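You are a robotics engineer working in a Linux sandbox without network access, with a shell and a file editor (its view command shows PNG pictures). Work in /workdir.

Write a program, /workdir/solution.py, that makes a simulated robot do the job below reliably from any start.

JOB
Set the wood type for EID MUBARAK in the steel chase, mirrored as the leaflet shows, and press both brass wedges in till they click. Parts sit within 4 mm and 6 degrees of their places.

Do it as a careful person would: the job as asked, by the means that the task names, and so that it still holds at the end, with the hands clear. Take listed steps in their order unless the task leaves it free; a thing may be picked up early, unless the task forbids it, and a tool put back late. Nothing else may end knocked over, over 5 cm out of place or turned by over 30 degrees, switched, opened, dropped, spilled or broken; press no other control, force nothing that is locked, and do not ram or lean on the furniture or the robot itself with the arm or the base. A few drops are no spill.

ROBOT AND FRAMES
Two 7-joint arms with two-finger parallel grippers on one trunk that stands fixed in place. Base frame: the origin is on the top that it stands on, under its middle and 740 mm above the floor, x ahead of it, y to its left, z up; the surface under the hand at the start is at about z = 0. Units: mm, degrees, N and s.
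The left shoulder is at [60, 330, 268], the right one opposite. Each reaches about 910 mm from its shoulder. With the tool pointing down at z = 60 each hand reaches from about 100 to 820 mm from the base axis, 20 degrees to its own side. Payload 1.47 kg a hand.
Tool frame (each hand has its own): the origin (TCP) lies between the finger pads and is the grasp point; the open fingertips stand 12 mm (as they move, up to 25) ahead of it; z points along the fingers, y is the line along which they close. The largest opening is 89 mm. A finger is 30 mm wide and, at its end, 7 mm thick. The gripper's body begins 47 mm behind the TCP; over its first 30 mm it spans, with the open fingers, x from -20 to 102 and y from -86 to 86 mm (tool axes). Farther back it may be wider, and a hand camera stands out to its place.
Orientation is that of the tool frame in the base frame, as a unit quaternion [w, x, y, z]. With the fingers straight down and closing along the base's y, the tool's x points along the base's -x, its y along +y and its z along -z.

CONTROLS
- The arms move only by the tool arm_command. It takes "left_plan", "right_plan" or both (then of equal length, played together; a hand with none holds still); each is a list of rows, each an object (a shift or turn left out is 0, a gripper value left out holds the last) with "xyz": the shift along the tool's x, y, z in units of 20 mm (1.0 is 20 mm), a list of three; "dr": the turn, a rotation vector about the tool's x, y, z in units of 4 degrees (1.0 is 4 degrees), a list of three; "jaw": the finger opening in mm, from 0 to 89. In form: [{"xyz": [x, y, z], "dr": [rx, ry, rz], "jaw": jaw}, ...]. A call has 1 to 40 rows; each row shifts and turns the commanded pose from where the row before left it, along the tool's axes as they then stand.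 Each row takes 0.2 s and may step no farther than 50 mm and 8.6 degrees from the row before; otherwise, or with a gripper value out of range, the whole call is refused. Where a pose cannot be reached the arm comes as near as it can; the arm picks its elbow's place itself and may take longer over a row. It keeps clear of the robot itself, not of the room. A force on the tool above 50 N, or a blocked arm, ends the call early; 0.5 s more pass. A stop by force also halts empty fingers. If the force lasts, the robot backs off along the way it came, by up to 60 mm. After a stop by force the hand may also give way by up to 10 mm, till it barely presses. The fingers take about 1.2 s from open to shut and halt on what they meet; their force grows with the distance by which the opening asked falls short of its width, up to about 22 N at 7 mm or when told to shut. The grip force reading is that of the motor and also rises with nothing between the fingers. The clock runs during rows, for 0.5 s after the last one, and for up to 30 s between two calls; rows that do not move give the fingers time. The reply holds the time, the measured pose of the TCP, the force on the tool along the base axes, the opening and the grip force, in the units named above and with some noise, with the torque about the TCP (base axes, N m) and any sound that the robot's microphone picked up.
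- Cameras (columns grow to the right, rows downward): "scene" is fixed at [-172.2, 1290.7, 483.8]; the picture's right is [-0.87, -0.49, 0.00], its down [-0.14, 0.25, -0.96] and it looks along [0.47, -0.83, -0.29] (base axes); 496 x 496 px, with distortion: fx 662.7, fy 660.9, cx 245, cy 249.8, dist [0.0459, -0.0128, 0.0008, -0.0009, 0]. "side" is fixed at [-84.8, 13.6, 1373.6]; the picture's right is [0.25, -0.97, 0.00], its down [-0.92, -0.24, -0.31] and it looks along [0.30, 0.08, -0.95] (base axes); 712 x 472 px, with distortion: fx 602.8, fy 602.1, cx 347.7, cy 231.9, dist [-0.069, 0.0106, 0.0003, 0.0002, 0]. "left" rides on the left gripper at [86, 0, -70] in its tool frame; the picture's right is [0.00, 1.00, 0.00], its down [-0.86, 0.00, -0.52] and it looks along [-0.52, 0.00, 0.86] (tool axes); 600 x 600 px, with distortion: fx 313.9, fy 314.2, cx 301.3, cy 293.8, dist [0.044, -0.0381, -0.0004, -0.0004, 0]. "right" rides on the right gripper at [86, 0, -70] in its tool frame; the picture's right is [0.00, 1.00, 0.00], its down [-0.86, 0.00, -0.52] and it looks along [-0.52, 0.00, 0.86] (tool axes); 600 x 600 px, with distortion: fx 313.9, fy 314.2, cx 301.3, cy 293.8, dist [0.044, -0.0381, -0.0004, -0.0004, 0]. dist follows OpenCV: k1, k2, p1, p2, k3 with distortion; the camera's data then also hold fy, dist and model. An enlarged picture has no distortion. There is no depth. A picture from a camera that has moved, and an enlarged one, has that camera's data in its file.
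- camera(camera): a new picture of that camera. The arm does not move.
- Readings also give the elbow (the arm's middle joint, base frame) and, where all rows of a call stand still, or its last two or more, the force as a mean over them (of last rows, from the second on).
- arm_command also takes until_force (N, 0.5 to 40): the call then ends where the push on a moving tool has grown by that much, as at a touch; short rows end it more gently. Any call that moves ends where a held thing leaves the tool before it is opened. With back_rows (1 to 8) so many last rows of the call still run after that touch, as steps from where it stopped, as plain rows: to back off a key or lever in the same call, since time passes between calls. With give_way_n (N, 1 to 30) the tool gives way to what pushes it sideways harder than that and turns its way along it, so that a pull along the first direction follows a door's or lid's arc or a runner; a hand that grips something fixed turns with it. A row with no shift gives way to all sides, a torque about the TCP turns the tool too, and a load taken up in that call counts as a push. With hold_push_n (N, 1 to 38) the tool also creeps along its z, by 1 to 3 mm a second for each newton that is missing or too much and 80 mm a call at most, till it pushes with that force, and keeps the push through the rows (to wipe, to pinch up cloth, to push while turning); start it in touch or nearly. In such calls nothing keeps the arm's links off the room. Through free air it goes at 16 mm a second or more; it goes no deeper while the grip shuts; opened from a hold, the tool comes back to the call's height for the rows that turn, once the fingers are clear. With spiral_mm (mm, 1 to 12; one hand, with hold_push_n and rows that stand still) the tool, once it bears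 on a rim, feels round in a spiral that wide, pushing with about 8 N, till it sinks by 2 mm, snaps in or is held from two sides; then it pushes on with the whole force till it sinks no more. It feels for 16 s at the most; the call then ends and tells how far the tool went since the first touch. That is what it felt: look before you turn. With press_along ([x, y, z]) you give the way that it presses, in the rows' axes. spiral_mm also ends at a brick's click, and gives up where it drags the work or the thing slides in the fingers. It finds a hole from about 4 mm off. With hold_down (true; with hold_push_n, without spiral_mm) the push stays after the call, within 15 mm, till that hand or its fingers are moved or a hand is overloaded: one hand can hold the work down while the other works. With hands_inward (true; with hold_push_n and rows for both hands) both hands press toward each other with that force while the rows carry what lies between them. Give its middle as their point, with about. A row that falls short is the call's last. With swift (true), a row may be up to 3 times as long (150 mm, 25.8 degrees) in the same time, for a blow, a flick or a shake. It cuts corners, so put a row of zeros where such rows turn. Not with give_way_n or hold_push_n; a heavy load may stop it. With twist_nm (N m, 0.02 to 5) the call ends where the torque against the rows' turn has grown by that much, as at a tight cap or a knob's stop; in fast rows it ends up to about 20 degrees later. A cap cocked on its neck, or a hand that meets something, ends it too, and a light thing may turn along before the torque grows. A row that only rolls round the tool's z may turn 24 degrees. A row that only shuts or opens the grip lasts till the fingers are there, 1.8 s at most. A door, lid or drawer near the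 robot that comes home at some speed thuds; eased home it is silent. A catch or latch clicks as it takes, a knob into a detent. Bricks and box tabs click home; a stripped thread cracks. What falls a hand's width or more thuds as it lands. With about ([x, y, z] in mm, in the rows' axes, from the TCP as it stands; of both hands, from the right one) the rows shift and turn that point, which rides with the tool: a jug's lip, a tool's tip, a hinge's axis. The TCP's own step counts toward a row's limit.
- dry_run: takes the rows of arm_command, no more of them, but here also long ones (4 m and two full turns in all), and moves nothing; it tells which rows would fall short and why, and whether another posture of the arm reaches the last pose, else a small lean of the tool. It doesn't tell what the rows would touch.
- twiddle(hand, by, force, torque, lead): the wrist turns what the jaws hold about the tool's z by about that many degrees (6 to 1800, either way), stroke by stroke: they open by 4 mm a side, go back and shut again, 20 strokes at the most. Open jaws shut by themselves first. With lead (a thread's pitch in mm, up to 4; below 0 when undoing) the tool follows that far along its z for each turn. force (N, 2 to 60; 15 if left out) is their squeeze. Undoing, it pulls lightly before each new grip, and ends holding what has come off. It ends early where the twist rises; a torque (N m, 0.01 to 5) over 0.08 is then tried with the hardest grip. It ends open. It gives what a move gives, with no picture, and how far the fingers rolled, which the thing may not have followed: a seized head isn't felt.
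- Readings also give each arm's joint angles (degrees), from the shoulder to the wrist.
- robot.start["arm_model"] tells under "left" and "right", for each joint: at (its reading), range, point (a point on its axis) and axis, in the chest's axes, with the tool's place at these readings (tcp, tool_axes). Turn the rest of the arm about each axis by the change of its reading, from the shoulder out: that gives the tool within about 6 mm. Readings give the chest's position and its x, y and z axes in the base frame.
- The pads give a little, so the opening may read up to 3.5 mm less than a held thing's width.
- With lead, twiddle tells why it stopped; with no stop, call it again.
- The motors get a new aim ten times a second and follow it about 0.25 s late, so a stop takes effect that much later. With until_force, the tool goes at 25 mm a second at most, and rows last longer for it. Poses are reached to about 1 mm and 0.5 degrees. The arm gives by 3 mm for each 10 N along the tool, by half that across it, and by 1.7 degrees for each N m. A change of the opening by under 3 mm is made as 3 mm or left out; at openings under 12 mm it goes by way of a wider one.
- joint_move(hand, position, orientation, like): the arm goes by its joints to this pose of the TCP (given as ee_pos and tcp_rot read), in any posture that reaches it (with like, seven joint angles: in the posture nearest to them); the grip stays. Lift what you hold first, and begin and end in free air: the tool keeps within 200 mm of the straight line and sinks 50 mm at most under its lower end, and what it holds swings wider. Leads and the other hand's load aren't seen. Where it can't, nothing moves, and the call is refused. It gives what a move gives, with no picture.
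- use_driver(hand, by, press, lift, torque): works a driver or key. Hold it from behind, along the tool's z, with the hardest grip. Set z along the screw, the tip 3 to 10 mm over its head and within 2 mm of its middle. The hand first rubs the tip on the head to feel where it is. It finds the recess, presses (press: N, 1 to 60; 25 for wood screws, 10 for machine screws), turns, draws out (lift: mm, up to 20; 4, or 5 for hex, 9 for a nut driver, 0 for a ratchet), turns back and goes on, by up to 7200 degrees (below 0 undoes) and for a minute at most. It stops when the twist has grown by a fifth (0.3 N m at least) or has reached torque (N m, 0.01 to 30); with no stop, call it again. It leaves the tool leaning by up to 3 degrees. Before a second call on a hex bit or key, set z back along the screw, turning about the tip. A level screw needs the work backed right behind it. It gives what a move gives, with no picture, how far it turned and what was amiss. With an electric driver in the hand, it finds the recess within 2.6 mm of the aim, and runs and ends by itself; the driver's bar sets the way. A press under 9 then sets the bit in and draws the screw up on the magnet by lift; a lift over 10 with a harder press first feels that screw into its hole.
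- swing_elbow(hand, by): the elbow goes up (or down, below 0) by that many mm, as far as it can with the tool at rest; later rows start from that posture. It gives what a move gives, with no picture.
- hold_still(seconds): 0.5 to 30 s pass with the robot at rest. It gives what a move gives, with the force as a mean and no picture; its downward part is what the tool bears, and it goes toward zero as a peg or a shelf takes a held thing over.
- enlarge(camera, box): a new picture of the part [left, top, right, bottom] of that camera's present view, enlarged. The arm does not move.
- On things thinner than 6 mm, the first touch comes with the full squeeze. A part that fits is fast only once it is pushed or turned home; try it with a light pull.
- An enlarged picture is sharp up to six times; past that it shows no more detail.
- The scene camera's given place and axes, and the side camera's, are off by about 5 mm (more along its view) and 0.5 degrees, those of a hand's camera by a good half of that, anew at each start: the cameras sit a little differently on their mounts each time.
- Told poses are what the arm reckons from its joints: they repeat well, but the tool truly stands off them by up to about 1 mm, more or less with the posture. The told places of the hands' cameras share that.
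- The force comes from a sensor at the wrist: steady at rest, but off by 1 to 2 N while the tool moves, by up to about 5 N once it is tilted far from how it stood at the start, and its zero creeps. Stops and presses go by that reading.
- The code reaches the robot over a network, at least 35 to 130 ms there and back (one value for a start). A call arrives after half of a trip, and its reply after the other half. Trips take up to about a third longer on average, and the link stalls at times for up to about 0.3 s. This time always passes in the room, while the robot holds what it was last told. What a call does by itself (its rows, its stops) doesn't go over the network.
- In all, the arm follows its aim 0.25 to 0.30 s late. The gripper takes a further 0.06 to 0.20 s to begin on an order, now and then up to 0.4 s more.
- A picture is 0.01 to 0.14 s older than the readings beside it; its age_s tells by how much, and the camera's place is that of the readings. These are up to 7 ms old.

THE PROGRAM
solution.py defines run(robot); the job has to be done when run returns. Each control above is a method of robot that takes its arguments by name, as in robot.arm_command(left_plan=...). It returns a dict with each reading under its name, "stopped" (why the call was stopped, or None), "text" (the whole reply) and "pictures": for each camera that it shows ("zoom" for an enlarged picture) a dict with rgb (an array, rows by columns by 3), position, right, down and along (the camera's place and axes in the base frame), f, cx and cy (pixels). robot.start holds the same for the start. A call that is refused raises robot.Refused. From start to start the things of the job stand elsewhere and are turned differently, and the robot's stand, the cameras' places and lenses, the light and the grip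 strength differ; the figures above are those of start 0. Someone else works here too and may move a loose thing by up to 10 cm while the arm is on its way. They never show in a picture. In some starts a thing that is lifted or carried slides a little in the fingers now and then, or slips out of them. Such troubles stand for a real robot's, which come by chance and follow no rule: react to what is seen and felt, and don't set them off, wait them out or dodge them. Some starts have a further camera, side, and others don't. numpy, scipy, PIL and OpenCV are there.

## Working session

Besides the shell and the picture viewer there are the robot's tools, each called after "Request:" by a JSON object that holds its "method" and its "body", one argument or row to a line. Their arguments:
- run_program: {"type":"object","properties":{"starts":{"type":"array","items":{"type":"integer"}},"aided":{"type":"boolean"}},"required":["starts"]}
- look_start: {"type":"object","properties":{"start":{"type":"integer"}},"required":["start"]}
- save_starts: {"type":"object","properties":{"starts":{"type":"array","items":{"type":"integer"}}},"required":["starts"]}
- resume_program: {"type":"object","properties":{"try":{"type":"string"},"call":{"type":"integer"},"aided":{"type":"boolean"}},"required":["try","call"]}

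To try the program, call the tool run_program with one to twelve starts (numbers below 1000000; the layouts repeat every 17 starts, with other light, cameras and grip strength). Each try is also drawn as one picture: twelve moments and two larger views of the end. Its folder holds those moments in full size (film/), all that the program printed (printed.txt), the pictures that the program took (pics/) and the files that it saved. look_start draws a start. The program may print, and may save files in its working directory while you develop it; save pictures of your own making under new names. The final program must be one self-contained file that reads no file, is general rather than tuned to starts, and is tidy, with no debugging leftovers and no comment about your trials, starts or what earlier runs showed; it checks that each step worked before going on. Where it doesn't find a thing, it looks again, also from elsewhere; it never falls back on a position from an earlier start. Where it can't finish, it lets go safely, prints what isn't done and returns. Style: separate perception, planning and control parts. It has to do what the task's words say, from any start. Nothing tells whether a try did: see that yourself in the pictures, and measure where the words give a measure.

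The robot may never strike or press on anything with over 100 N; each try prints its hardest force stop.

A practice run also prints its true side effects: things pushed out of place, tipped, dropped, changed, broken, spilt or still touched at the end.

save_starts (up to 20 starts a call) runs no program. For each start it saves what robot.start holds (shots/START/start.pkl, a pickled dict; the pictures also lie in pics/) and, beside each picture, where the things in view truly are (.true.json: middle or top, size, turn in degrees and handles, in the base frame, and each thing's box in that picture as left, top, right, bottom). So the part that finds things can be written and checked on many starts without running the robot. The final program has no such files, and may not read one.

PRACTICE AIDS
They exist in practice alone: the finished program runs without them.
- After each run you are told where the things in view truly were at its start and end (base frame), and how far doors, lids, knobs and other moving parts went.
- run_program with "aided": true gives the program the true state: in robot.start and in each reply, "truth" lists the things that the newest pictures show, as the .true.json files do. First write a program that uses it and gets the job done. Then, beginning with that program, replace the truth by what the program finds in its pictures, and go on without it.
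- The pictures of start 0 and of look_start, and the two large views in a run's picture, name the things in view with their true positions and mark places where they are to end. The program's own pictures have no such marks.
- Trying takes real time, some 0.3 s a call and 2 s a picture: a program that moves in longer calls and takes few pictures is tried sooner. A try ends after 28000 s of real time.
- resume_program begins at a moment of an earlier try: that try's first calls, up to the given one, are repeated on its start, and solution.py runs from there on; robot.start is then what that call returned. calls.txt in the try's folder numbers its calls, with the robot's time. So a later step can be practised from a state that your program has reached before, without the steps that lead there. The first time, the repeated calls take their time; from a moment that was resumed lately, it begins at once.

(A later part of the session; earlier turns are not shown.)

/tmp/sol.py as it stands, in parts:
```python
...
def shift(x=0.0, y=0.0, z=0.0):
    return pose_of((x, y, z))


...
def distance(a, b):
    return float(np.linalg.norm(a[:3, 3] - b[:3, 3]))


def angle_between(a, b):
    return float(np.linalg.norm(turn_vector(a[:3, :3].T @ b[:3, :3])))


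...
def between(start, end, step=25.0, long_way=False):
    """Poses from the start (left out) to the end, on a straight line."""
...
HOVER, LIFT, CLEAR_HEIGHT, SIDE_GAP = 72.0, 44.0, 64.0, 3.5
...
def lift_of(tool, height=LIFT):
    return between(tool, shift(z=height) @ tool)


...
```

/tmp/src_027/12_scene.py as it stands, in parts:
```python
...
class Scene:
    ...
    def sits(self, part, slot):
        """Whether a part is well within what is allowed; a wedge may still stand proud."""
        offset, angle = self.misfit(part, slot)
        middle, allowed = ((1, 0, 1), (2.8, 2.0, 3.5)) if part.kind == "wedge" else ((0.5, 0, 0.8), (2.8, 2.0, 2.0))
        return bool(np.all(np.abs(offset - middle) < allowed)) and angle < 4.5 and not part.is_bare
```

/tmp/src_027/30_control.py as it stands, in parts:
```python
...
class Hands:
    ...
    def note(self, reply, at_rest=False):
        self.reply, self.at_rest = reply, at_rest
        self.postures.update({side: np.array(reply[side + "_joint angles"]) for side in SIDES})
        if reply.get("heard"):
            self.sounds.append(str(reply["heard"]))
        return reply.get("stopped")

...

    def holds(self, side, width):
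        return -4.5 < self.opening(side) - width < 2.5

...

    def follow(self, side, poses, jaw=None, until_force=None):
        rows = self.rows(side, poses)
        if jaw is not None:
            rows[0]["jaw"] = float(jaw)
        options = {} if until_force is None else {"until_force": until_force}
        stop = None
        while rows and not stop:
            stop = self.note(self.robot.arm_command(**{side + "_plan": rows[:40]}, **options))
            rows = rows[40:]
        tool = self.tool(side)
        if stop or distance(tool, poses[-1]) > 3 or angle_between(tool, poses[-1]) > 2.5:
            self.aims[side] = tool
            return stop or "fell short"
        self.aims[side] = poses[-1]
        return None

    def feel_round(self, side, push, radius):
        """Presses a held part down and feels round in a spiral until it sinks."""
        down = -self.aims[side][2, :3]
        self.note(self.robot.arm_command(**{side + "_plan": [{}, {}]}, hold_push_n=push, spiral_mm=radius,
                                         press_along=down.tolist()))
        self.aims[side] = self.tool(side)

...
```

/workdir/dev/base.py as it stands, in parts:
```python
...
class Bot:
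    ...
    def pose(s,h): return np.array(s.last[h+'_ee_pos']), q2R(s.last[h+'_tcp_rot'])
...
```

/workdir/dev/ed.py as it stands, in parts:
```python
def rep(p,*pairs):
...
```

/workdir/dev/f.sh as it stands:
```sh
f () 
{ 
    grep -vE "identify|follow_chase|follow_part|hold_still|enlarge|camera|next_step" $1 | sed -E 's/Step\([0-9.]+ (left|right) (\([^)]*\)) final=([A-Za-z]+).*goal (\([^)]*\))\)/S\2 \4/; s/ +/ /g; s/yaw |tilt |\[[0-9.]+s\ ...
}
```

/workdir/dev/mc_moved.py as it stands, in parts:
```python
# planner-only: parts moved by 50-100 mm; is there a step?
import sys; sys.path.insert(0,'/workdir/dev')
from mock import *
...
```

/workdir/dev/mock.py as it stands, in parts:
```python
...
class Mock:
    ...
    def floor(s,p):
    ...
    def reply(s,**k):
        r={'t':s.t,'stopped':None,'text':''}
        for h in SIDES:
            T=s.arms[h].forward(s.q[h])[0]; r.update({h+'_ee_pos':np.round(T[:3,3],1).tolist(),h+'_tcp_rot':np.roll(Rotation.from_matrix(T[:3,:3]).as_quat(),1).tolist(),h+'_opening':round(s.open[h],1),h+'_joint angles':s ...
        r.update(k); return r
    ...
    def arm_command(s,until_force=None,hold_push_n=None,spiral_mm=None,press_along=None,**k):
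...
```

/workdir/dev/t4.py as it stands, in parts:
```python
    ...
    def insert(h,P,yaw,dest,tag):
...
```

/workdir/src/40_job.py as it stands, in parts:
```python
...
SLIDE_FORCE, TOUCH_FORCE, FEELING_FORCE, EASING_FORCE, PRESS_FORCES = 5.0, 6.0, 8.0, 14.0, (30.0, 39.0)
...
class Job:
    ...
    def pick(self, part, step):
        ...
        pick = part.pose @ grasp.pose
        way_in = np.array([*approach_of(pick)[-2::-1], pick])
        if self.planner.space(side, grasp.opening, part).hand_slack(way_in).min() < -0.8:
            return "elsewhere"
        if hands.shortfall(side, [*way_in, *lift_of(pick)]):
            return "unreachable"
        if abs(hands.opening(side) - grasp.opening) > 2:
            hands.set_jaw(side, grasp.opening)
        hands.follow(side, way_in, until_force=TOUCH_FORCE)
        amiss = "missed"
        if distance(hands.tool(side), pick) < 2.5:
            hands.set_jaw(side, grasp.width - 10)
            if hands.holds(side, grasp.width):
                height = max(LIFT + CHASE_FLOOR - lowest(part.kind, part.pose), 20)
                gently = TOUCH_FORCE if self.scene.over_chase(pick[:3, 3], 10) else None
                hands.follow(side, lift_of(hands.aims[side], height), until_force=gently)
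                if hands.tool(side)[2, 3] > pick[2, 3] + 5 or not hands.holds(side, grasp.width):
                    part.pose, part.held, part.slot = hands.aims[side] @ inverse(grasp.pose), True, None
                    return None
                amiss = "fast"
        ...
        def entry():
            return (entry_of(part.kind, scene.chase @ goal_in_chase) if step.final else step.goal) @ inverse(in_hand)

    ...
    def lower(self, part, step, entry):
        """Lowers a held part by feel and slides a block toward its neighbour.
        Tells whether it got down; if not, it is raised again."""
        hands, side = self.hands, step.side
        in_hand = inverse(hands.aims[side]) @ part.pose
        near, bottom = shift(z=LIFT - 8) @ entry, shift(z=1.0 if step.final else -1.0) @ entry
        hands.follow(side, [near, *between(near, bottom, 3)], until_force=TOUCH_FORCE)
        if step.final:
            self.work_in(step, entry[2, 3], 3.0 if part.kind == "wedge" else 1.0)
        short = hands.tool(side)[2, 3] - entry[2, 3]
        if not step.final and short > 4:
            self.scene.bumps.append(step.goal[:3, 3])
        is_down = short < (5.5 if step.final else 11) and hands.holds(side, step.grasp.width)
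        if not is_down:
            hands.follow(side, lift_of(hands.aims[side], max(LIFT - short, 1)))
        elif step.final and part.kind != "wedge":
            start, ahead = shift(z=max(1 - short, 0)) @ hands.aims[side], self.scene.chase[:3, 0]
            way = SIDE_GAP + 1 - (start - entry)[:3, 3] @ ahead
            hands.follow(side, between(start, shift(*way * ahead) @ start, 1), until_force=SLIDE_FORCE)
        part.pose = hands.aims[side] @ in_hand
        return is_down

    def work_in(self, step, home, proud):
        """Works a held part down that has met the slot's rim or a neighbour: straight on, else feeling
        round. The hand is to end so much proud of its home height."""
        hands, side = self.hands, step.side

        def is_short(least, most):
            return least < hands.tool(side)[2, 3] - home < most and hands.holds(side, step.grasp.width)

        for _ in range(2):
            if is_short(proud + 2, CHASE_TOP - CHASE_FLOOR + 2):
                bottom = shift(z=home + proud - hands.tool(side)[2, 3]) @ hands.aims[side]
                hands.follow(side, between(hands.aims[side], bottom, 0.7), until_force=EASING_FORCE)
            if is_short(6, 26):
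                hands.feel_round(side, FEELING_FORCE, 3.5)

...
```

```bash
cd /workdir; source dev/f.sh; f runs/027_start44/log.txt 308 332 200; echo; f runs/027_start46/log.txt 112 136 200;  echo; f runs/027_start47/log.txt 70 80 200; echo;  f runs/027_start47/log.txt 198 222 200
```

```text
 308 433.9 . arm left n=3 [325.5, 52.6, 108.1] o=41.9 F [0.3, -0.6, -0.2] q [72, -6, -26, 145, -3, 40, -39] 
 310 435.0 < misfit R(325.9 21.7 17.7 -87.6 0.1) slot:R => [[0.6, -0.6, 1.1] 0.37]  
 310 435.0 < misfit A(327.0 -6.2 17.8 -87.9 0.4) slot:A => [[0.7, -0.5, 1.2] 0.09]  
 310 435.0 < misfit I(383.4 -8.4 17.6 -88.0 0.6) slot:I => [[0.3, -0.2, 0.8] 0.34]  
 310 435.0 < misfit D(382.8 11.0 17.5 -87.9 0.4) slot:D => [[0.7, -0.1, 0.7] 0.30]  
 310 435.0 < misfit star(381.8 40.7 17.1 -87.8 0.1) slot:star => [[0.8, -0.0, 0.3] 0.20]  
 310 435.0 < take_step A(325.5 49.2 17.6 -87.7 0.3) S(1, 0, 1) (324.2 49.2 16.0 -87.9 0.4)   
 310 435.0 < misfit A(325.5 49.2 17.6 -87.7 0.3) slot:A => [[1.0, 0.1, 1.1] 0.14]  
 310 435.0 < fill slot:A   
 310 435.0 > fill slot:K
 310 435.0 < misfit K(157.3 248.1 11.5 56.8 0.0) slot:K => [[-174.5, -160.6, -4.0] 144.64]  
 310 435.0 > take_step K(157.3 248.1 11.5 56.8 0.0) S(1, 330, 0) (324.3 79.7 16.5 -87.9 0.3)
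 311 438.4 . joi left n=0 [436.0, 230.8, 159.2] o=41.9 F [0.3, -0.5, -0.1] q [33, -10, -19, 140, -2, 50, -40] 
 312 441.3 . joi left n=0 [120.2, 674.7, 326.4] o=41.9 F [0.1, -0.2, -0.1] q [-78, -25, -1, 125, -1, 80, -39] 
 312 441.3 < travel left [-80.0, -25.0, 0.0, 125.0, 0.0, 80.0, -39.3] => True  
 313 444.4 . joi right n=0 [544.5, -386.5, 235.1] o=47.2 F [-0.4, 0.0, -0.1] q [-3, -6, 4, 127, -29, 48, -70] 
 314 447.4 . joi right n=0 [132.2, 209.1, 103.0] o=47.2 F [-0.3, 0.3, 0.1] q [74, 14, 8, 129, -59, 16, -101] 
 314 447.4 < travel right [77.1, 14.2, 4.5, 129.6, -57.6, 15.5, -102.2] (131.5 208.7 103.1 -123.2 150.0) => True  
 317 448.6 . dry right hand would fall short: row 3 (row 3: the arm would meet the robot's body; short by 6.0 mm and 0.0 degrees; another posture of the arm reaches the last pose)
 317 448.6 < pick K(158.2 250.3 11.6 56.9 0.0) S(1, 330, 0) (324.3 79.7 16.5 -87.9 0.3) => unreachable  
 317 448.6 < take_step K(158.2 250.3 11.6 56.9 0.0) S(1, 330, 0) (324.3 79.7 16.5 -87.9 0.3) => unreachable  
 317 448.6 < misfit K(158.2 250.3 11.6 56.9 0.0) slot:K => [[-176.6, -159.6, -3.9] 144.81]  
 317 448.6 > take_step K(158.2 250.3 11.6 56.9 0.0) S(1, 330, 1) (324.3 79.7 16.5 -87.9 0.3)
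 318 452.2 . joi right n=0 [513.9, -88.8, 230.6] o=47.2 F [-0.5, 0.4, -0.2] q [83, -14, -64, 144, -56, -1, -38] 
 319 455.0 . joi right n=0 [132.8, 211.1, 103.2] o=47.2 F [-0.1, 0.9, 0.2] q [106, 15, -25, 131, -42, 10, 67] 
 319 455.0 < travel right [105.3, 15.3, -24.0, 131.3, -42.1, 10.1, 66.5] (132.5 210.8 103.2 56.9 150.0) => True  
 323 459.7 . arm right n=3 [151.3, 238.6, 43.3] o=47.2 F [-0.1, 0.0, 0.3] q [103, 29, -25, 124, -42, 2, 69] 
 324 461.0 . arm right n=3 [131.1, 207.9, 105.7] o=47.2 F [0.1, 0.4, 0.1] q [106, 14, -25, 132, -42, 10, 67] 
 324 461.0 < pick K(157.5 248.7 11.6 56.7 0.0) S(1, 330, 1) (324.3 79.7 16.5 -87.9 0.3) => missed  
 324 461.0 < take_step K(157.5 248.7 11.6 56.7 0.0) S(1, 330, 1) (324.3 79.7 16.5 -87.9 0.3) => missed  
 324 461.0 < misfit K(157.5 248.7 11.6 56.7 0.0) slot:K => [[-175.1, -160.4, -4.0] 144.60]  
 324 461.0 > take_step K(157.5 248.7 11.6 56.7 0.0) S(1, 330, 1) (324.3 79.7 16.5 -87.9 0.3)
 325 462.3 . arm right n=1 [131.1, 208.0, 105.4] o=47.2 F [-0.1, 0.3, 0.0] q [106, 15, -25, 132, -42, 10, 67] 
 329 467.2 . arm right n=3 [150.5, 238.6, 42.8] o=47.2 F [-0.4, 0.1, 0.1] q [103, 29, -25, 124, -42, 2, 69] 
 330 468.5 . arm right n=1 jaw=24.0 [150.6, 238.5, 42.9] o=33.9 F [-0.2, -0.1, 0.5] q [103, 29, -25, 124, -42, 2, 69] 
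 331 469.6 . arm right n=2 [150.8, 237.8, 91.5] o=33.9 F [-0.4, 0.2, 0.0] q [99, 21, -19, 126, -39, 9, 63] 
 331 469.6 < pick K(157.1 248.7 60.5 56.7 0.0) S(1, 330, 1) (324.3 79.7 16.5 -87.9 0.3)   

 112 152.7 . arm left n=2 [607.7, 460.6, 87.1] o=33.8 F [0.1, 0.0, 0.1] q [9, 30, -25, 104, 16, 50, -14] 
 112 152.7 < pick star(608.4 460.7 60.5 10.4 0.0) S(1, 0, 1) (495.3 459.6 15.6 -44.6 0.3)   
 114 155.1 . arm left n=7 [492.8, 461.8, 86.4] o=33.8 F [0.3, 0.1, 0.2] q [3, 10, -20, 131, 5, 40, -65] 
 114 155.1 < carry left star(492.8 462.0 59.6 -44.6 0.3) (492.8 461.9 86.1 -44.6 179.7) (492.8 461.9 42.1 -44.6 179.7) => True  
 116 156.2 < follow_held pic star(493.4 461.7 56.5 -44.6 0.9) (492.7 461.9 86.2 -44.5 179.7) => True  
 117 159.8 . arm left n=13 [491.2, 459.6, 53.6] o=17.9 F [-3.1, -0.9, 5.4] q [3, 14, -19, 133, 6, 34, -65]  in row 13 (left hand): the force on the tool changed by as much as was asked; 
 117 159.8 < work_in S(1, 0, 1) (495.3 459.6 15.6 -44.6 0.3) 43.74 1.00   
 118 160.8 . arm left n=2 [491.9, 460.5, 85.5] o=23.9 F [0.0, -0.4, 0.2] q [3, 10, -20, 132, 3, 39, -63] 
 118 160.8 < lower star(491.7 459.8 58.1 -44.7 0.6) S(1, 0, 1) (495.3 459.6 15.6 -44.6 0.3) (491.6 460.7 43.7 -44.5 178.8) => False  
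 118 160.8 < put star(491.7 459.8 58.1 -44.7 0.6) S(1, 0, 1) (495.3 459.6 15.6 -44.6 0.3) => False  
 118 160.8 > put_aside star(491.7 459.8 58.1 -44.7 0.6) S(1, 0, 1) (495.3 459.6 15.6 -44.6 0.3)
 118 160.8 < put_aside star(491.7 459.8 58.1 -44.7 0.6) S(1, 0, 1) (495.3 459.6 15.6 -44.6 0.3)   
 118 160.8 < forget star(491.7 459.8 58.1 -44.7 0.6)   
 119 161.8 . arm left n=1 jaw=31.9 [492.1, 460.7, 85.6] o=32.3 F [0.0, -0.2, 0.3] q [3, 10, -20, 132, 4, 39, -63] 
 120 163.0 . arm left n=3 [492.5, 460.5, 149.2] o=31.9 F [0.0, 0.2, 0.0] q [4, 2, -20, 128, 0, 50, -61] 
 122 164.1 < misfit E(544.0 411.9 16.2 -44.7 0.3) slot:E => [[0.9, 0.3, 1.1] 0.28]  
 122 164.1 < misfit D(517.0 438.0 16.1 -44.5 0.2) slot:D => [[0.9, -0.1, 1.0] 0.32]  
 122 164.1 < misfit I(531.4 424.2 16.1 -44.7 0.0) slot:I => [[1.0, 0.2, 1.1] 0.10]  
 122 164.1 < take_step star(491.7 459.8 58.1 -44.7 0.6) S(1, 0, 1) (495.3 459.6 15.6 -44.6 0.3) => lost  
 122 164.1 < misfit star(492.7 463.2 16.5 -44.5 0.0) slot:star => [[-4.2, 0.7, 1.4] 0.21]  
 122 164.1 > take_step star(492.7 463.2 16.5 -44.5 0.0) S(1, 0, 1) (495.2 459.7 15.0 -44.7 0.1)
 123 165.9 . arm left n=2 [493.6, 464.1, 112.3] o=32.3 F [-0.2, 0.3, 0.2] q [2, 7, -20, 130, 3, 44, -64] 
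 125 167.0 < misfit D(517.0 437.9 16.8 -44.3 0.1) slot:D => [[1.4, 0.0, 1.1] 0.43]  
 125 167.0 < misfit I(531.3 424.2 16.8 -44.8 0.1) slot:I => [[1.5, 0.3, 1.1] 0.30]  
 127 168.6 . arm left n=1 jaw=47.0 [493.6, 464.0, 112.5] o=47.1 F [0.1, 0.2, 0.5] q [2, 7, -20, 130, 3, 44, -64] 
 128 172.1 . arm left n=3 [492.9, 464.4, 40.0] o=47.1 F [-0.2, 0.2, 0.1] q [1, 17, -18, 132, 9, 33, -68] 
 129 173.5 . arm left n=3 [493.2, 463.9, 112.7] o=47.1 F [-0.1, 0.4, 0.5] q [2, 7, -19, 130, 3, 44, -64] 
 129 173.5 < pick star(492.4 463.3 16.5 -44.5 0.0) S(1, 0, 1) (495.2 459.7 15.0 -44.7 0.1) => missed  
 129 173.5 < take_step star(492.4 463.3 16.5 -44.5 0.0) S(1, 0, 1) (495.2 459.7 15.0 -44.7 0.1) => missed  
 129 173.5 < misfit star(492.4 463.3 16.5 -44.5 0.0) slot:star => [[-4.1, 0.8, 0.7] 0.25]  
 129 173.5 > take_step star(492.4 463.3 16.5 -44.5 0.0) S(1, 0, 1) (494.7 459.8 15.8 -44.6 0.2)
 130 174.4 . arm left n=1 [493.1, 462.9, 115.7] o=47.1 F [-0.1, 0.1, 0.1] q [2, 6, -19, 130, 3, 44, -64] 
 132 175.5 < misfit D(516.9 437.8 16.5 -44.5 0.2) slot:D => [[1.0, -0.1, 1.2] 0.42]  
 132 175.5 < misfit I(531.2 424.1 16.4 -44.7 0.1) slot:I => [[1.0, 0.2, 1.1] 0.15]  
 134 179.4 . arm left n=3 [492.5, 463.3, 42.9] o=47.1 F [-0.1, 0.2, 0.4] q [0, 16, -17, 132, 8, 33, -68] 
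 135 180.8 . arm left n=1 jaw=24.0 [492.5, 463.3, 43.0] o=33.8 F [-0.5, 0.1, 0.6] q [0, 16, -17, 132, 8, 33, -68] 
 136 183.2 . arm left n=2 [492.7, 462.8, 87.4] o=33.8 F [-0.3, 0.2, -0.6] q [1, 10, -18, 131, 4, 40, -65] 
 136 183.2 < pick star(492.4 463.1 60.5 -44.6 0.0) S(1, 0, 1) (494.7 459.8 15.8 -44.6 0.2)   

 70 89.7 . joi left n=0 [578.1, -87.9, 107.4] o=41.9 F [-0.1, -0.2, 0.1] q [46, 52, -4, 60, -12, 73, -68] 
 70 89.7 < travel left [46.8, 51.3, -5.6, 61.0, -10.4, 72.8, -68.5] (577.5 -87.9 107.1 -115.1 165.0) => True  
 74 92.5 . arm left n=1 jaw=26.0 [577.8, -88.0, 107.4] o=25.9 F [-0.1, 0.0, 0.1] q [46, 52, -4, 61, -12, 73, -68] 
 75 96.1 . arm left n=3 [583.0, -69.9, 37.9] o=25.9 F [0.0, -0.1, 0.1] q [44, 54, -4, 68, -13, 63, -67] 
 76 97.3 . arm left n=1 jaw=3.0 [582.9, -69.9, 37.8] o=4.0 F [0.1, -0.2, 0.0] q [44, 54, -4, 68, -13, 63, -67] 
 76 97.3 < forget I(586.1 -63.9 11.5 155.0 0.0)   
 77 98.6 . arm left n=1 jaw=26.0 [582.9, -69.9, 37.7] o=25.9 F [0.1, -0.1, 0.0] q [44, 54, -4, 68, -13, 63, -67] 
 78 99.8 . arm left n=3 [575.0, -87.1, 107.0] o=25.9 F [0.1, -0.3, -0.2] q [46, 51, -3, 62, -12, 73, -67] 
 78 99.8 < pick I(586.1 -63.9 11.5 155.0 0.0) S(0, 345, 0) (464.0 112.0 11.5 154.9 0.0) => missed  
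 78 99.8 < take_step I(586.1 -63.9 11.5 155.0 0.0) S(0, 345, 0) (464.0 112.0 11.5 154.9 0.0) => missed  
 78 99.8 > find_parts I
 78 99.8 > look_round I [586.1, -63.9, 11.5] 6
 79 101.2 . arm left n=3 [560.1, -89.3, 132.7] o=25.9 F [-0.1, -0.2, -0.1] q [44, 41, 0, 75, -17, 65, -83] 

 201 287.8 . arm left n=1 jaw=47.0 [458.5, 194.4, 109.0] o=46.7 F [0.1, 0.0, 0.0] q [60, 2, -35, 137, -20, 44, 107] 
 202 291.4 . arm left n=3 [465.9, 212.3, 39.3] o=46.7 F [0.3, -0.3, 0.5] q [55, 14, -34, 139, -15, 30, 103] 
 203 292.8 . arm left n=1 jaw=24.0 [465.7, 212.3, 39.4] o=33.6 F [0.3, -0.3, 0.1] q [55, 14, -34, 139, -15, 30, 103] 
 204 293.9 . arm left n=2 [465.3, 212.5, 88.5] o=33.6 F [0.1, -0.1, -0.6] q [57, 6, -35, 138, -20, 39, 104] 
 204 293.9 < pick wedge(464.3 208.7 59.2 -113.0 0.2) S(1, 15, 0) (373.0 253.1 15.0 -90.3 0.3)   
 206 295.5 . arm left n=4 [372.5, 256.3, 87.8] o=33.6 F [0.4, -0.1, -0.8] q [54, -12, -34, 152, -28, 47, 132] 
 206 295.5 < carry left wedge(373.0 252.4 59.0 -90.3 0.3) (373.1 256.0 88.4 89.6 165.2) (373.1 256.0 44.4 89.6 165.2) => True  
 208 296.6 < follow_held pic wedge(372.7 252.0 57.9 -90.4 1.5) (372.9 256.1 87.8 89.6 165.0) => True  
 209 300.2 . arm left n=13 [372.2, 256.1, 45.9] o=33.6 F [0.3, -0.3, -0.3] q [53, -2, -33, 154, -28, 37, 135] 
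 209 300.2 < work_in S(1, 15, 0) (373.0 253.1 15.0 -90.3 0.3) 44.96 3.00   
 209 300.2 < lower wedge(372.4 252.4 16.0 -90.2 0.1) S(1, 15, 0) (373.0 253.1 15.0 -90.3 0.3) (372.4 255.7 45.0 90.0 163.5) => True  
 209 300.2 < put wedge(372.4 252.4 16.0 -90.2 0.1) S(1, 15, 0) (373.0 253.1 15.0 -90.3 0.3) => True  
 210 301.3 . arm left n=1 jaw=41.6 [372.1, 256.2, 45.8] o=41.9 F [0.2, -0.2, -0.2] q [53, -2, -33, 154, -28, 37, 135] 
 211 302.5 . arm left n=3 [371.7, 256.2, 110.0] o=41.9 F [0.2, -0.1, -0.2] q [52, -15, -30, 151, -29, 52, 133] 
 213 303.7 < misfit E(372.4 161.6 17.3 -90.1 0.1) slot:E => [[-0.4, 0.3, 1.0] 0.25]  
 213 303.7 < misfit star(372.4 227.8 17.2 -90.1 0.2) slot:star => [[0.9, 0.0, 1.0] 0.36]  
 213 303.7 < misfit D(372.3 198.2 17.0 -90.2 0.1) slot:D => [[0.6, 0.1, 0.8] 0.33]  
 213 303.7 < misfit I(372.0 178.9 17.2 -90.0 0.1) slot:I => [[0.2, -0.2, 0.9] 0.33]  
 213 303.7 < take_step wedge(371.8 256.3 25.2 -90.0 0.0) S(1, 15, 0) (373.0 253.1 15.0 -90.3 0.3)   
 213 303.7 < misfit wedge(371.8 256.3 25.2 -90.0 0.0) slot:wedge => [[-3.3, -0.6, 10.1] 0.28]  
 213 303.7 > take_step wedge(371.8 256.3 25.2 -90.0 0.0) S(1, 15, 0) (372.4 253.0 15.1 -90.2 0.2)
 214 305.6 . arm left n=1 [372.0, 241.7, 124.6] o=41.9 F [0.4, -0.2, 0.5] q [56, -16, -32, 149, -27, 55, 133] 
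 216 306.8 < misfit star(372.4 227.6 17.0 -90.0 0.3) slot:star => [[0.8, 0.0, 0.8] 0.40]  
 216 306.8 < misfit D(372.4 198.1 17.0 -90.0 0.3) slot:D => [[0.4, 0.0, 0.8] 0.47]  
 216 306.8 < misfit I(372.1 178.7 17.2 -89.9 0.0) slot:I => [[0.1, -0.3, 0.9] 0.22]  
 216 306.8 < pick wedge(372.3 252.6 15.4 -89.9 0.0) S(1, 15, 0) (372.4 253.0 15.1 -90.2 0.2) => elsewhere  
 216 306.8 < take_step wedge(372.3 252.6 15.4 -89.9 0.0) S(1, 15, 0) (372.4 253.0 15.1 -90.2 0.2) => elsewhere  
 216 306.8 < misfit wedge(372.3 252.6 15.4 -89.9 0.0) slot:wedge => [[0.1, -0.1, 0.2] 0.22]  
 216 306.8 < fill slot:wedge   
 216 306.8 > press wedge(372.3 252.6 15.4 -89.9 0.0)
 217 308.8 . arm left n=1 jaw=0.0 [371.6, 241.9, 124.3] o=0.0 F [-0.1, -0.2, 0.0] q [56, -17, -32, 149, -27, 55, 133] 
 218 310.1 . joi left n=0 [372.4, 262.8, 114.9] o=0.0 F [0.0, -0.1, 0.0] q [34, -20, -23, 156, -11, 43, 110] 
 218 310.1 < travel left [37.3, -20.7, -26.2, 156.1, -13.1, 43.4, 112.1] (372.4 262.6 114.7 89.9 180.0) => True  
 219 313.1 . arm left n=3 [372.4, 263.0, 55.5] o=0.0 F [0.1, -0.2, 0.2] q [36, -9, -25, 159, -7, 29, 107] 
 220 317.2 . arm left n=18 [372.8, 262.4, 49.9] o=0.0 F [-0.1, -0.3, 0.7] q [36, -7, -25, 159, -6, 28, 107]  in row 17 (left hand): the force on the tool changed by as much as was asked; 
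 221 318.3 . arm left n=2 jaw=47.0 [371.3, 262.8, 114.4] o=45.6 F [0.3, 0.0, 0.0] q [33, -20, -21, 157, -11, 43, 111] 
 221 318.3 < press wedge(372.3 252.6 15.4 -89.9 0.0) => True  
 221 318.3 > fill slot:M
 221 318.3 < misfit M(254.1 -12.0 19.6 -75.8 0.0) slot:M => [[110.1, -61.9, 3.3] 14.32]  
 221 318.3 > take_step M(254.1 -12.0 19.6 -75.8 0.0) S(1, 0, 1) (316.2 98.0 16.3 -90.1 0.1)
 222 322.3 . joi left n=0 [254.1, -12.1, 118.0] o=46.7 F [0.1, -0.3, 0.0] q [67, -5, -6, 142, -1, 43, -14] 
 222 322.3 < travel left [64.8, -4.7, -4.4, 142.1, -0.5, 42.6, -14.9] (254.1 -12.0 118.0 -75.8 180.0) => True  
```

```bash
cd /workdir; cp -r src /tmp/src_028; cat > /tmp/e.py <<'E'
import sys; sys.path.insert(0,'/workdir/dev')
from ed import rep
rep('30_control.py',
'''    def holds(self, side, width):''','''    def is_pushing(self, side):
        return np.linalg.norm(self.reply[side + "_contact_force"]) > 3

    def holds(self, side, width):''',
('''    def follow(self, side, poses, jaw=None, until_force=None):''','''    def feel_round('''),
'''    def follow(self, side, poses, jaw=None, until_force=None):
        way, rows = [self.aims[side], *poses], self.rows(side, poses)
        if jaw is not None:
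            rows[0]["jaw"] = float(jaw)
        options = {} if until_force is None else {"until_force": until_force}
        stop = None
        while rows and not stop:
            stop = self.note(self.robot.arm_command(**{side + "_plan": rows[:40]}, **options))
            rows = rows[40:]
        tool = self.tool(side)
        is_off = distance(tool, way[-1]) > 3 or angle_between(tool, way[-1]) > 2.5
        if stop and "row's line" in stop:
            stages = [way[0]] + [stage for ends in zip(way, way[1:]) for stage in between(*ends, 0.25)]
            self.aims[side] = min(stages, key=lambda stage: distance(stage, tool))
        elif stop or is_off and not (until_force and self.is_pushing(side)):
            self.aims[side] = tool
        else:
            self.aims[side] = way[-1]
        return stop or ("fell short" if is_off else None)

''')
rep('40_job.py',
'''        hands.follow(side, way_in, until_force=TOUCH_FORCE)
        amiss = "missed"
        if distance(hands.tool(side), pick) < 2.5:
''','''        amiss = "missed"
        if not hands.follow(side, way_in, until_force=TOUCH_FORCE) or distance(hands.tool(side), pick) < 2.5:
''',
('''        elif step.final and part.kind != "wedge":
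            start, ahead''','''    def work_in('''),
'''        elif step.final and part.kind != "wedge":
            self.slide_home(side, entry)
        part.pose = hands.aims[side] @ in_hand
        if is_down and step.final and part.kind != "wedge":
            part.pose = shift(z=step.goal[2, 3] - part.pose[2, 3]) @ part.pose
        return is_down

    def slide_home(self, side, entry):
        """Slides a held block toward its neighbour, just clear of the floor."""
        hands, ahead = self.hands, self.scene.chase[:3, 0]
        if hands.is_pushing(side):
            hands.follow(side, [shift(z=1) @ hands.tool(side)])
        start = shift(z=max(entry[2, 3] + 1 - hands.aims[side][2, 3], 0)) @ hands.aims[side]
        way = SIDE_GAP + 1 - (start - entry)[:3, 3] @ ahead
        hands.follow(side, between(start, shift(*way * ahead) @ start, 1), until_force=SLIDE_FORCE)

''')
E
python3 /tmp/e.py; sed -n '/def lower/,/def find_chase_holding/p' src/40_job.py; python3 dev/slides.py 027 | cut -c1-260
```

```text
    def lower(self, part, step, entry):
        """Lowers a held part by feel and slides a block toward its neighbour.
        Tells whether it got down; if not, it is raised again."""
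        hands, side = self.hands, step.side
        in_hand = inverse(hands.aims[side]) @ part.pose
        near, bottom = shift(z=LIFT - 8) @ entry, shift(z=1.0 if step.final else -1.0) @ entry
        hands.follow(side, [near, *between(near, bottom, 3)], until_force=TOUCH_FORCE)
        if step.final:
            self.work_in(step, entry[2, 3], 3.0 if part.kind == "wedge" else 1.0)
        short = hands.tool(side)[2, 3] - entry[2, 3]
        if not step.final and short > 4:
            self.scene.bumps.append(step.goal[:3, 3])
        is_down = short < (5.5 if step.final else 11) and hands.holds(side, step.grasp.width)
        if not is_down:
            hands.follow(side, lift_of(hands.aims[side], max(LIFT - short, 1)))
        elif step.final and part.kind != "wedge":
            self.slide_home(side, entry)
        part.pose = hands.aims[side] @ in_hand
        if is_down and step.final and part.kind != "wedge":
            part.pose = shift(z=step.goal[2, 3] - part.pose[2, 3]) @ part.pose
        return is_down

    def slide_home(self, side, entry):
        """Slides a held block toward its neighbour, just clear of the floor."""
        hands, ahead = self.hands, self.scene.chase[:3, 0]
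        if hands.is_pushing(side):
            hands.follow(side, [shift(z=1) @ hands.tool(side)])
        start = shift(z=max(entry[2, 3] + 1 - hands.aims[side][2, 3], 0)) @ hands.aims[side]
        way = SIDE_GAP + 1 - (start - entry)[:3, 3] @ ahead
        hands.follow(side, between(start, shift(*way * ahead) @ start, 1), until_force=SLIDE_FORCE)

    def work_in(self, step, home, proud):
        """Works a held part down that has met the slot's rim or a neighbour: straight on, else feeling
        round. The hand is to end so much proud of its home height."""
        hands, side = self.hands, step.side

        def is_short(least, most):
            return least < hands.tool(side)[2, 3] - home < most and hands.holds(side, step.grasp.width)

        for _ in range(2):
            if is_short(proud + 2, CHASE_TOP - CHASE_FLOOR + 2):
                bottom = shift(z=home + proud - hands.tool(side)[2, 3]) @ hands.aims[side]
                hands.follow(side, between(hands.aims[side], bottom, 0.7), until_force=EASING_FORCE)
            if is_short(6, 26):
                hands.feel_round(side, FEELING_FORCE, 3.5)

    def find_chase_holding(self, side, part):
027_start44 cr:2.8(-0.2,1.0) E:2.9(0.2,1.2) I:4.3(0.3,1.0) D:5.0(1.0,1.1) st:4.2(0.9,0.9) M:2.6(-0.2,0.9) U:2.6(-1.2,1.4) B:3.8(-0.1,1.2) A:4.0(0.2,1.1) R:4.4(-0.4,1.1) A:4.8(0.7,1.2) K:3.2(1.0,1.4)
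027_start45 cr:3.9(0.4,0.9) E:3.9(-0.8,1.4) I:3.7(0.1,1.0) D:4.3(0.6,1.0) st:4.3(1.1,0.9) M:3.5(-0.1,1.2) U:4.0(1.0,1.0) B:4.2(1.2,1.2) A:3.3(0.7,1.3) R:2.9(-2.0,1.2) A:3.9(0.0,1.4) K:2.9(-0.9,1.1)
027_start46 cr:2.8(0.7,1.0) E:3.5(-0.3,1.2) I:3.6(1.0,1.1) D:5.0(0.9,1.1) st:4.5(1.0,1.4) M:4.7(0.8,1.1) U:4.2(1.0,0.9) B:4.7(0.9,1.4) A:3.4(-0.1,1.3) R:4.4(1.5,1.1) A:5.4(1.5,1.2) K:3.3(0.5,1.1)
027_start47 cr:3.9(0.5,1.0) E:1.6!(1.1,1.1) I:3.3(0.0,1.1) D:3.8(0.1,1.2) st:3.4(2.3,1.1) M:4.5(1.1,1.0) U:4.6(-0.3,0.9) B:1.3!(0.4,1.8) A:3.5(1.1,0.0) R:4.9(1.3,1.3) A:5.3(0.8,0.6) K:4.9(0.9,1.0)
027_start48 cr:3.0(-0.6,1.6) E:1.5!(1.3,1.3) I:4.3(-0.6,1.0) D:4.5(0.9,1.1) st:4.2(-0.3,0.9) M:4.3(-0.0,1.0) U:4.4(0.4,0.1) B:4.5(0.5,1.2) A:4.3(-1.1,1.0) R:0.2!(-3.3,1.7) R:4.4(0.1,1.5) A:3.9(-0.0,1.4) K:4.4(0.2,1.1)
027_start49 cr:7.5(-0.2,0.7) E:3.8(2.2,1.0) I:4.4(0.9,0.9) D:3.2(0.3,1.1) st:3.0(0.5,1.0) M:4.5(0.2,1.0) U:4.3(0.1,1.1) B:2.2(-1.4,1.0) A:4.5(0.3,1.1) R:3.3(0.4,0.7) A:3.9(0.4,0.8) K:3.8(-0.4,1.1)
027_start50 cr:3.7(0.3,1.1) E:5.4(0.7,1.6) I:3.7(1.1,1.0) D:4.3(0.1,1.1) st:4.3(-0.9,0.9)
027_start51 cr:4.0(-0.3,0.9) E:3.8(1.4,0.8) I:4.0(1.2,1.0) D:2.5(1.7,0.8) st:3.8(1.2,0.8) M:3.9(1.0,0.8) U:3.5(0.7,0.7) B:4.1(0.7,0.9) A:4.4(0.4,1.2) R:4.4(0.5,1.1) A:4.0(0.1,1.3) K:4.7(1.5,0.8)
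027_start52 cr:4.6(0.4,0.9) E:0.8!(-3.0,2.7) E:0.8!(-6.2,2.8) E:0.7!(-3.6,2.9) E:0.6!(-4.8,2.6) E:0.4!(-1.8,2.1) I:4.1(2.5,2.1) E:0.9!(-1.6,2.1) I:3.8(0.2,1.0) D:4.5(0.7,1.0) st:4.0(0.3,0.8) M:4.6(0.0,1.0) U:2.0(-0.6,1.0) B:4.1(1.3,1.1) A:4.9(1.4,0.9) R:3.6(-0
027_start53 cr:3.7(-0.2,0.9) E:3.2(-0.7,1.2) I:3.9(0.4,1.0) D:4.4(-0.5,1.2) st:4.6(1.6,1.2) M:4.2(1.0,1.0) U:4.4(0.5,1.0) B:3.9(1.3,1.1) A:4.3(1.1,1.0) R:4.6(-0.9,1.2) A:2.5!(0.3,1.1) K:4.7(0.5,1.1)
027_start54 cr:4.1(0.6,1.0) E:4.9(0.6,1.1) I:4.4(0.5,1.0) D:4.3(-0.5,1.2) st:4.5(-0.1,0.9) M:3.0(-0.1,1.1) U:4.8(0.6,1.0) B:0.5!(-3.6,2.6) B:5.3(1.1,1.5) A:3.8(0.4,1.1) R:4.6(0.3,1.3) A:3.7(0.9,1.2) K:4.0(0.9,1.1)
027_start55 cr:4.0(0.5,0.9) E:3.8(0.1,1.2) I:4.0(1.0,1.0) D:5.2(0.9,1.1) st:4.9(0.8,0.9) M:3.3(0.2,1.0) U:4.3(1.0,0.8) B:4.7(1.6,2.4) A:3.1(0.3,1.1) R:3.6(0.2,1.1) A:3.5(0.1,1.1) K:4.1(1.0,1.1)
```

```bash
cd /workdir; cat > /tmp/e.py <<'E'
import sys; sys.path.insert(0,'/workdir/dev')
from ed import rep
rep('40_job.py',
('''        if not is_down:
            hands.follow(side, lift_of(hands.aims[side], max(LIFT - short, 1)))''','''    def work_in('''),
'''        if not is_down:
            hands.follow(side, lift_of(hands.aims[side], max(LIFT - short, 1)))
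        is_set = is_down and step.final and part.kind != "wedge"
        part.pose = (self.slide_home(side, entry) if is_set else hands.aims[side]) @ in_hand
        return is_down

    def slide_home(self, side, entry):
        """Slides a held block toward its neighbour, just clear of the floor.
        Gives the pose that the hand would have with the block on the floor."""
        hands, ahead = self.hands, self.scene.chase[:3, 0]
        if hands.is_pushing(side):
            hands.follow(side, [shift(z=1) @ hands.tool(side)])
        start = shift(z=max(entry[2, 3] + 1 - hands.aims[side][2, 3], 0)) @ hands.aims[side]
        way = SIDE_GAP + 1 - (start - entry)[:3, 3] @ ahead
        hands.follow(side, between(start, shift(*way * ahead) @ start, 1), until_force=SLIDE_FORCE)
        return shift(z=entry[2, 3] - hands.aims[side][2, 3]) @ hands.aims[side]

''')
rep('12_scene.py','((0.5, 0, 0.8), (2.8, 2.0, 2.0))','((0.5, 0, 0.4), (2.8, 2.0, 2.0))')
E
python3 /tmp/e.py; python3 dev/mk.py dev/wrap.py; cat dev/mk.py; grep -n "stopped" dev/mock.py | cut -c1-200
```

```text
import glob,sys
def source(extra=()):
    return ''.join(open(f).read() for f in sorted(glob.glob('/workdir/src/*.py'))+list(extra))
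if __name__=='__main__':
    open('/workdir/solution.py','w').write(source(sys.argv[1:]))
113:        r={'t':s.t,'stopped':None,'text':''}
179:        s.t+=.6; return s.reply(stopped=stop,heard=heard)
186:    def camera(s,camera): s.t+=.1; s.npic+=1; return dict(stopped=None,text='',pictures={camera:s.render(camera) if camera in SIDES else s.st['pictures'][camera]})
187:    def enlarge(s,camera,box): s.t+=.1; s.npic+=1; return dict(stopped=None,text='',pictures={'zoom':s.render(camera,box)})
```

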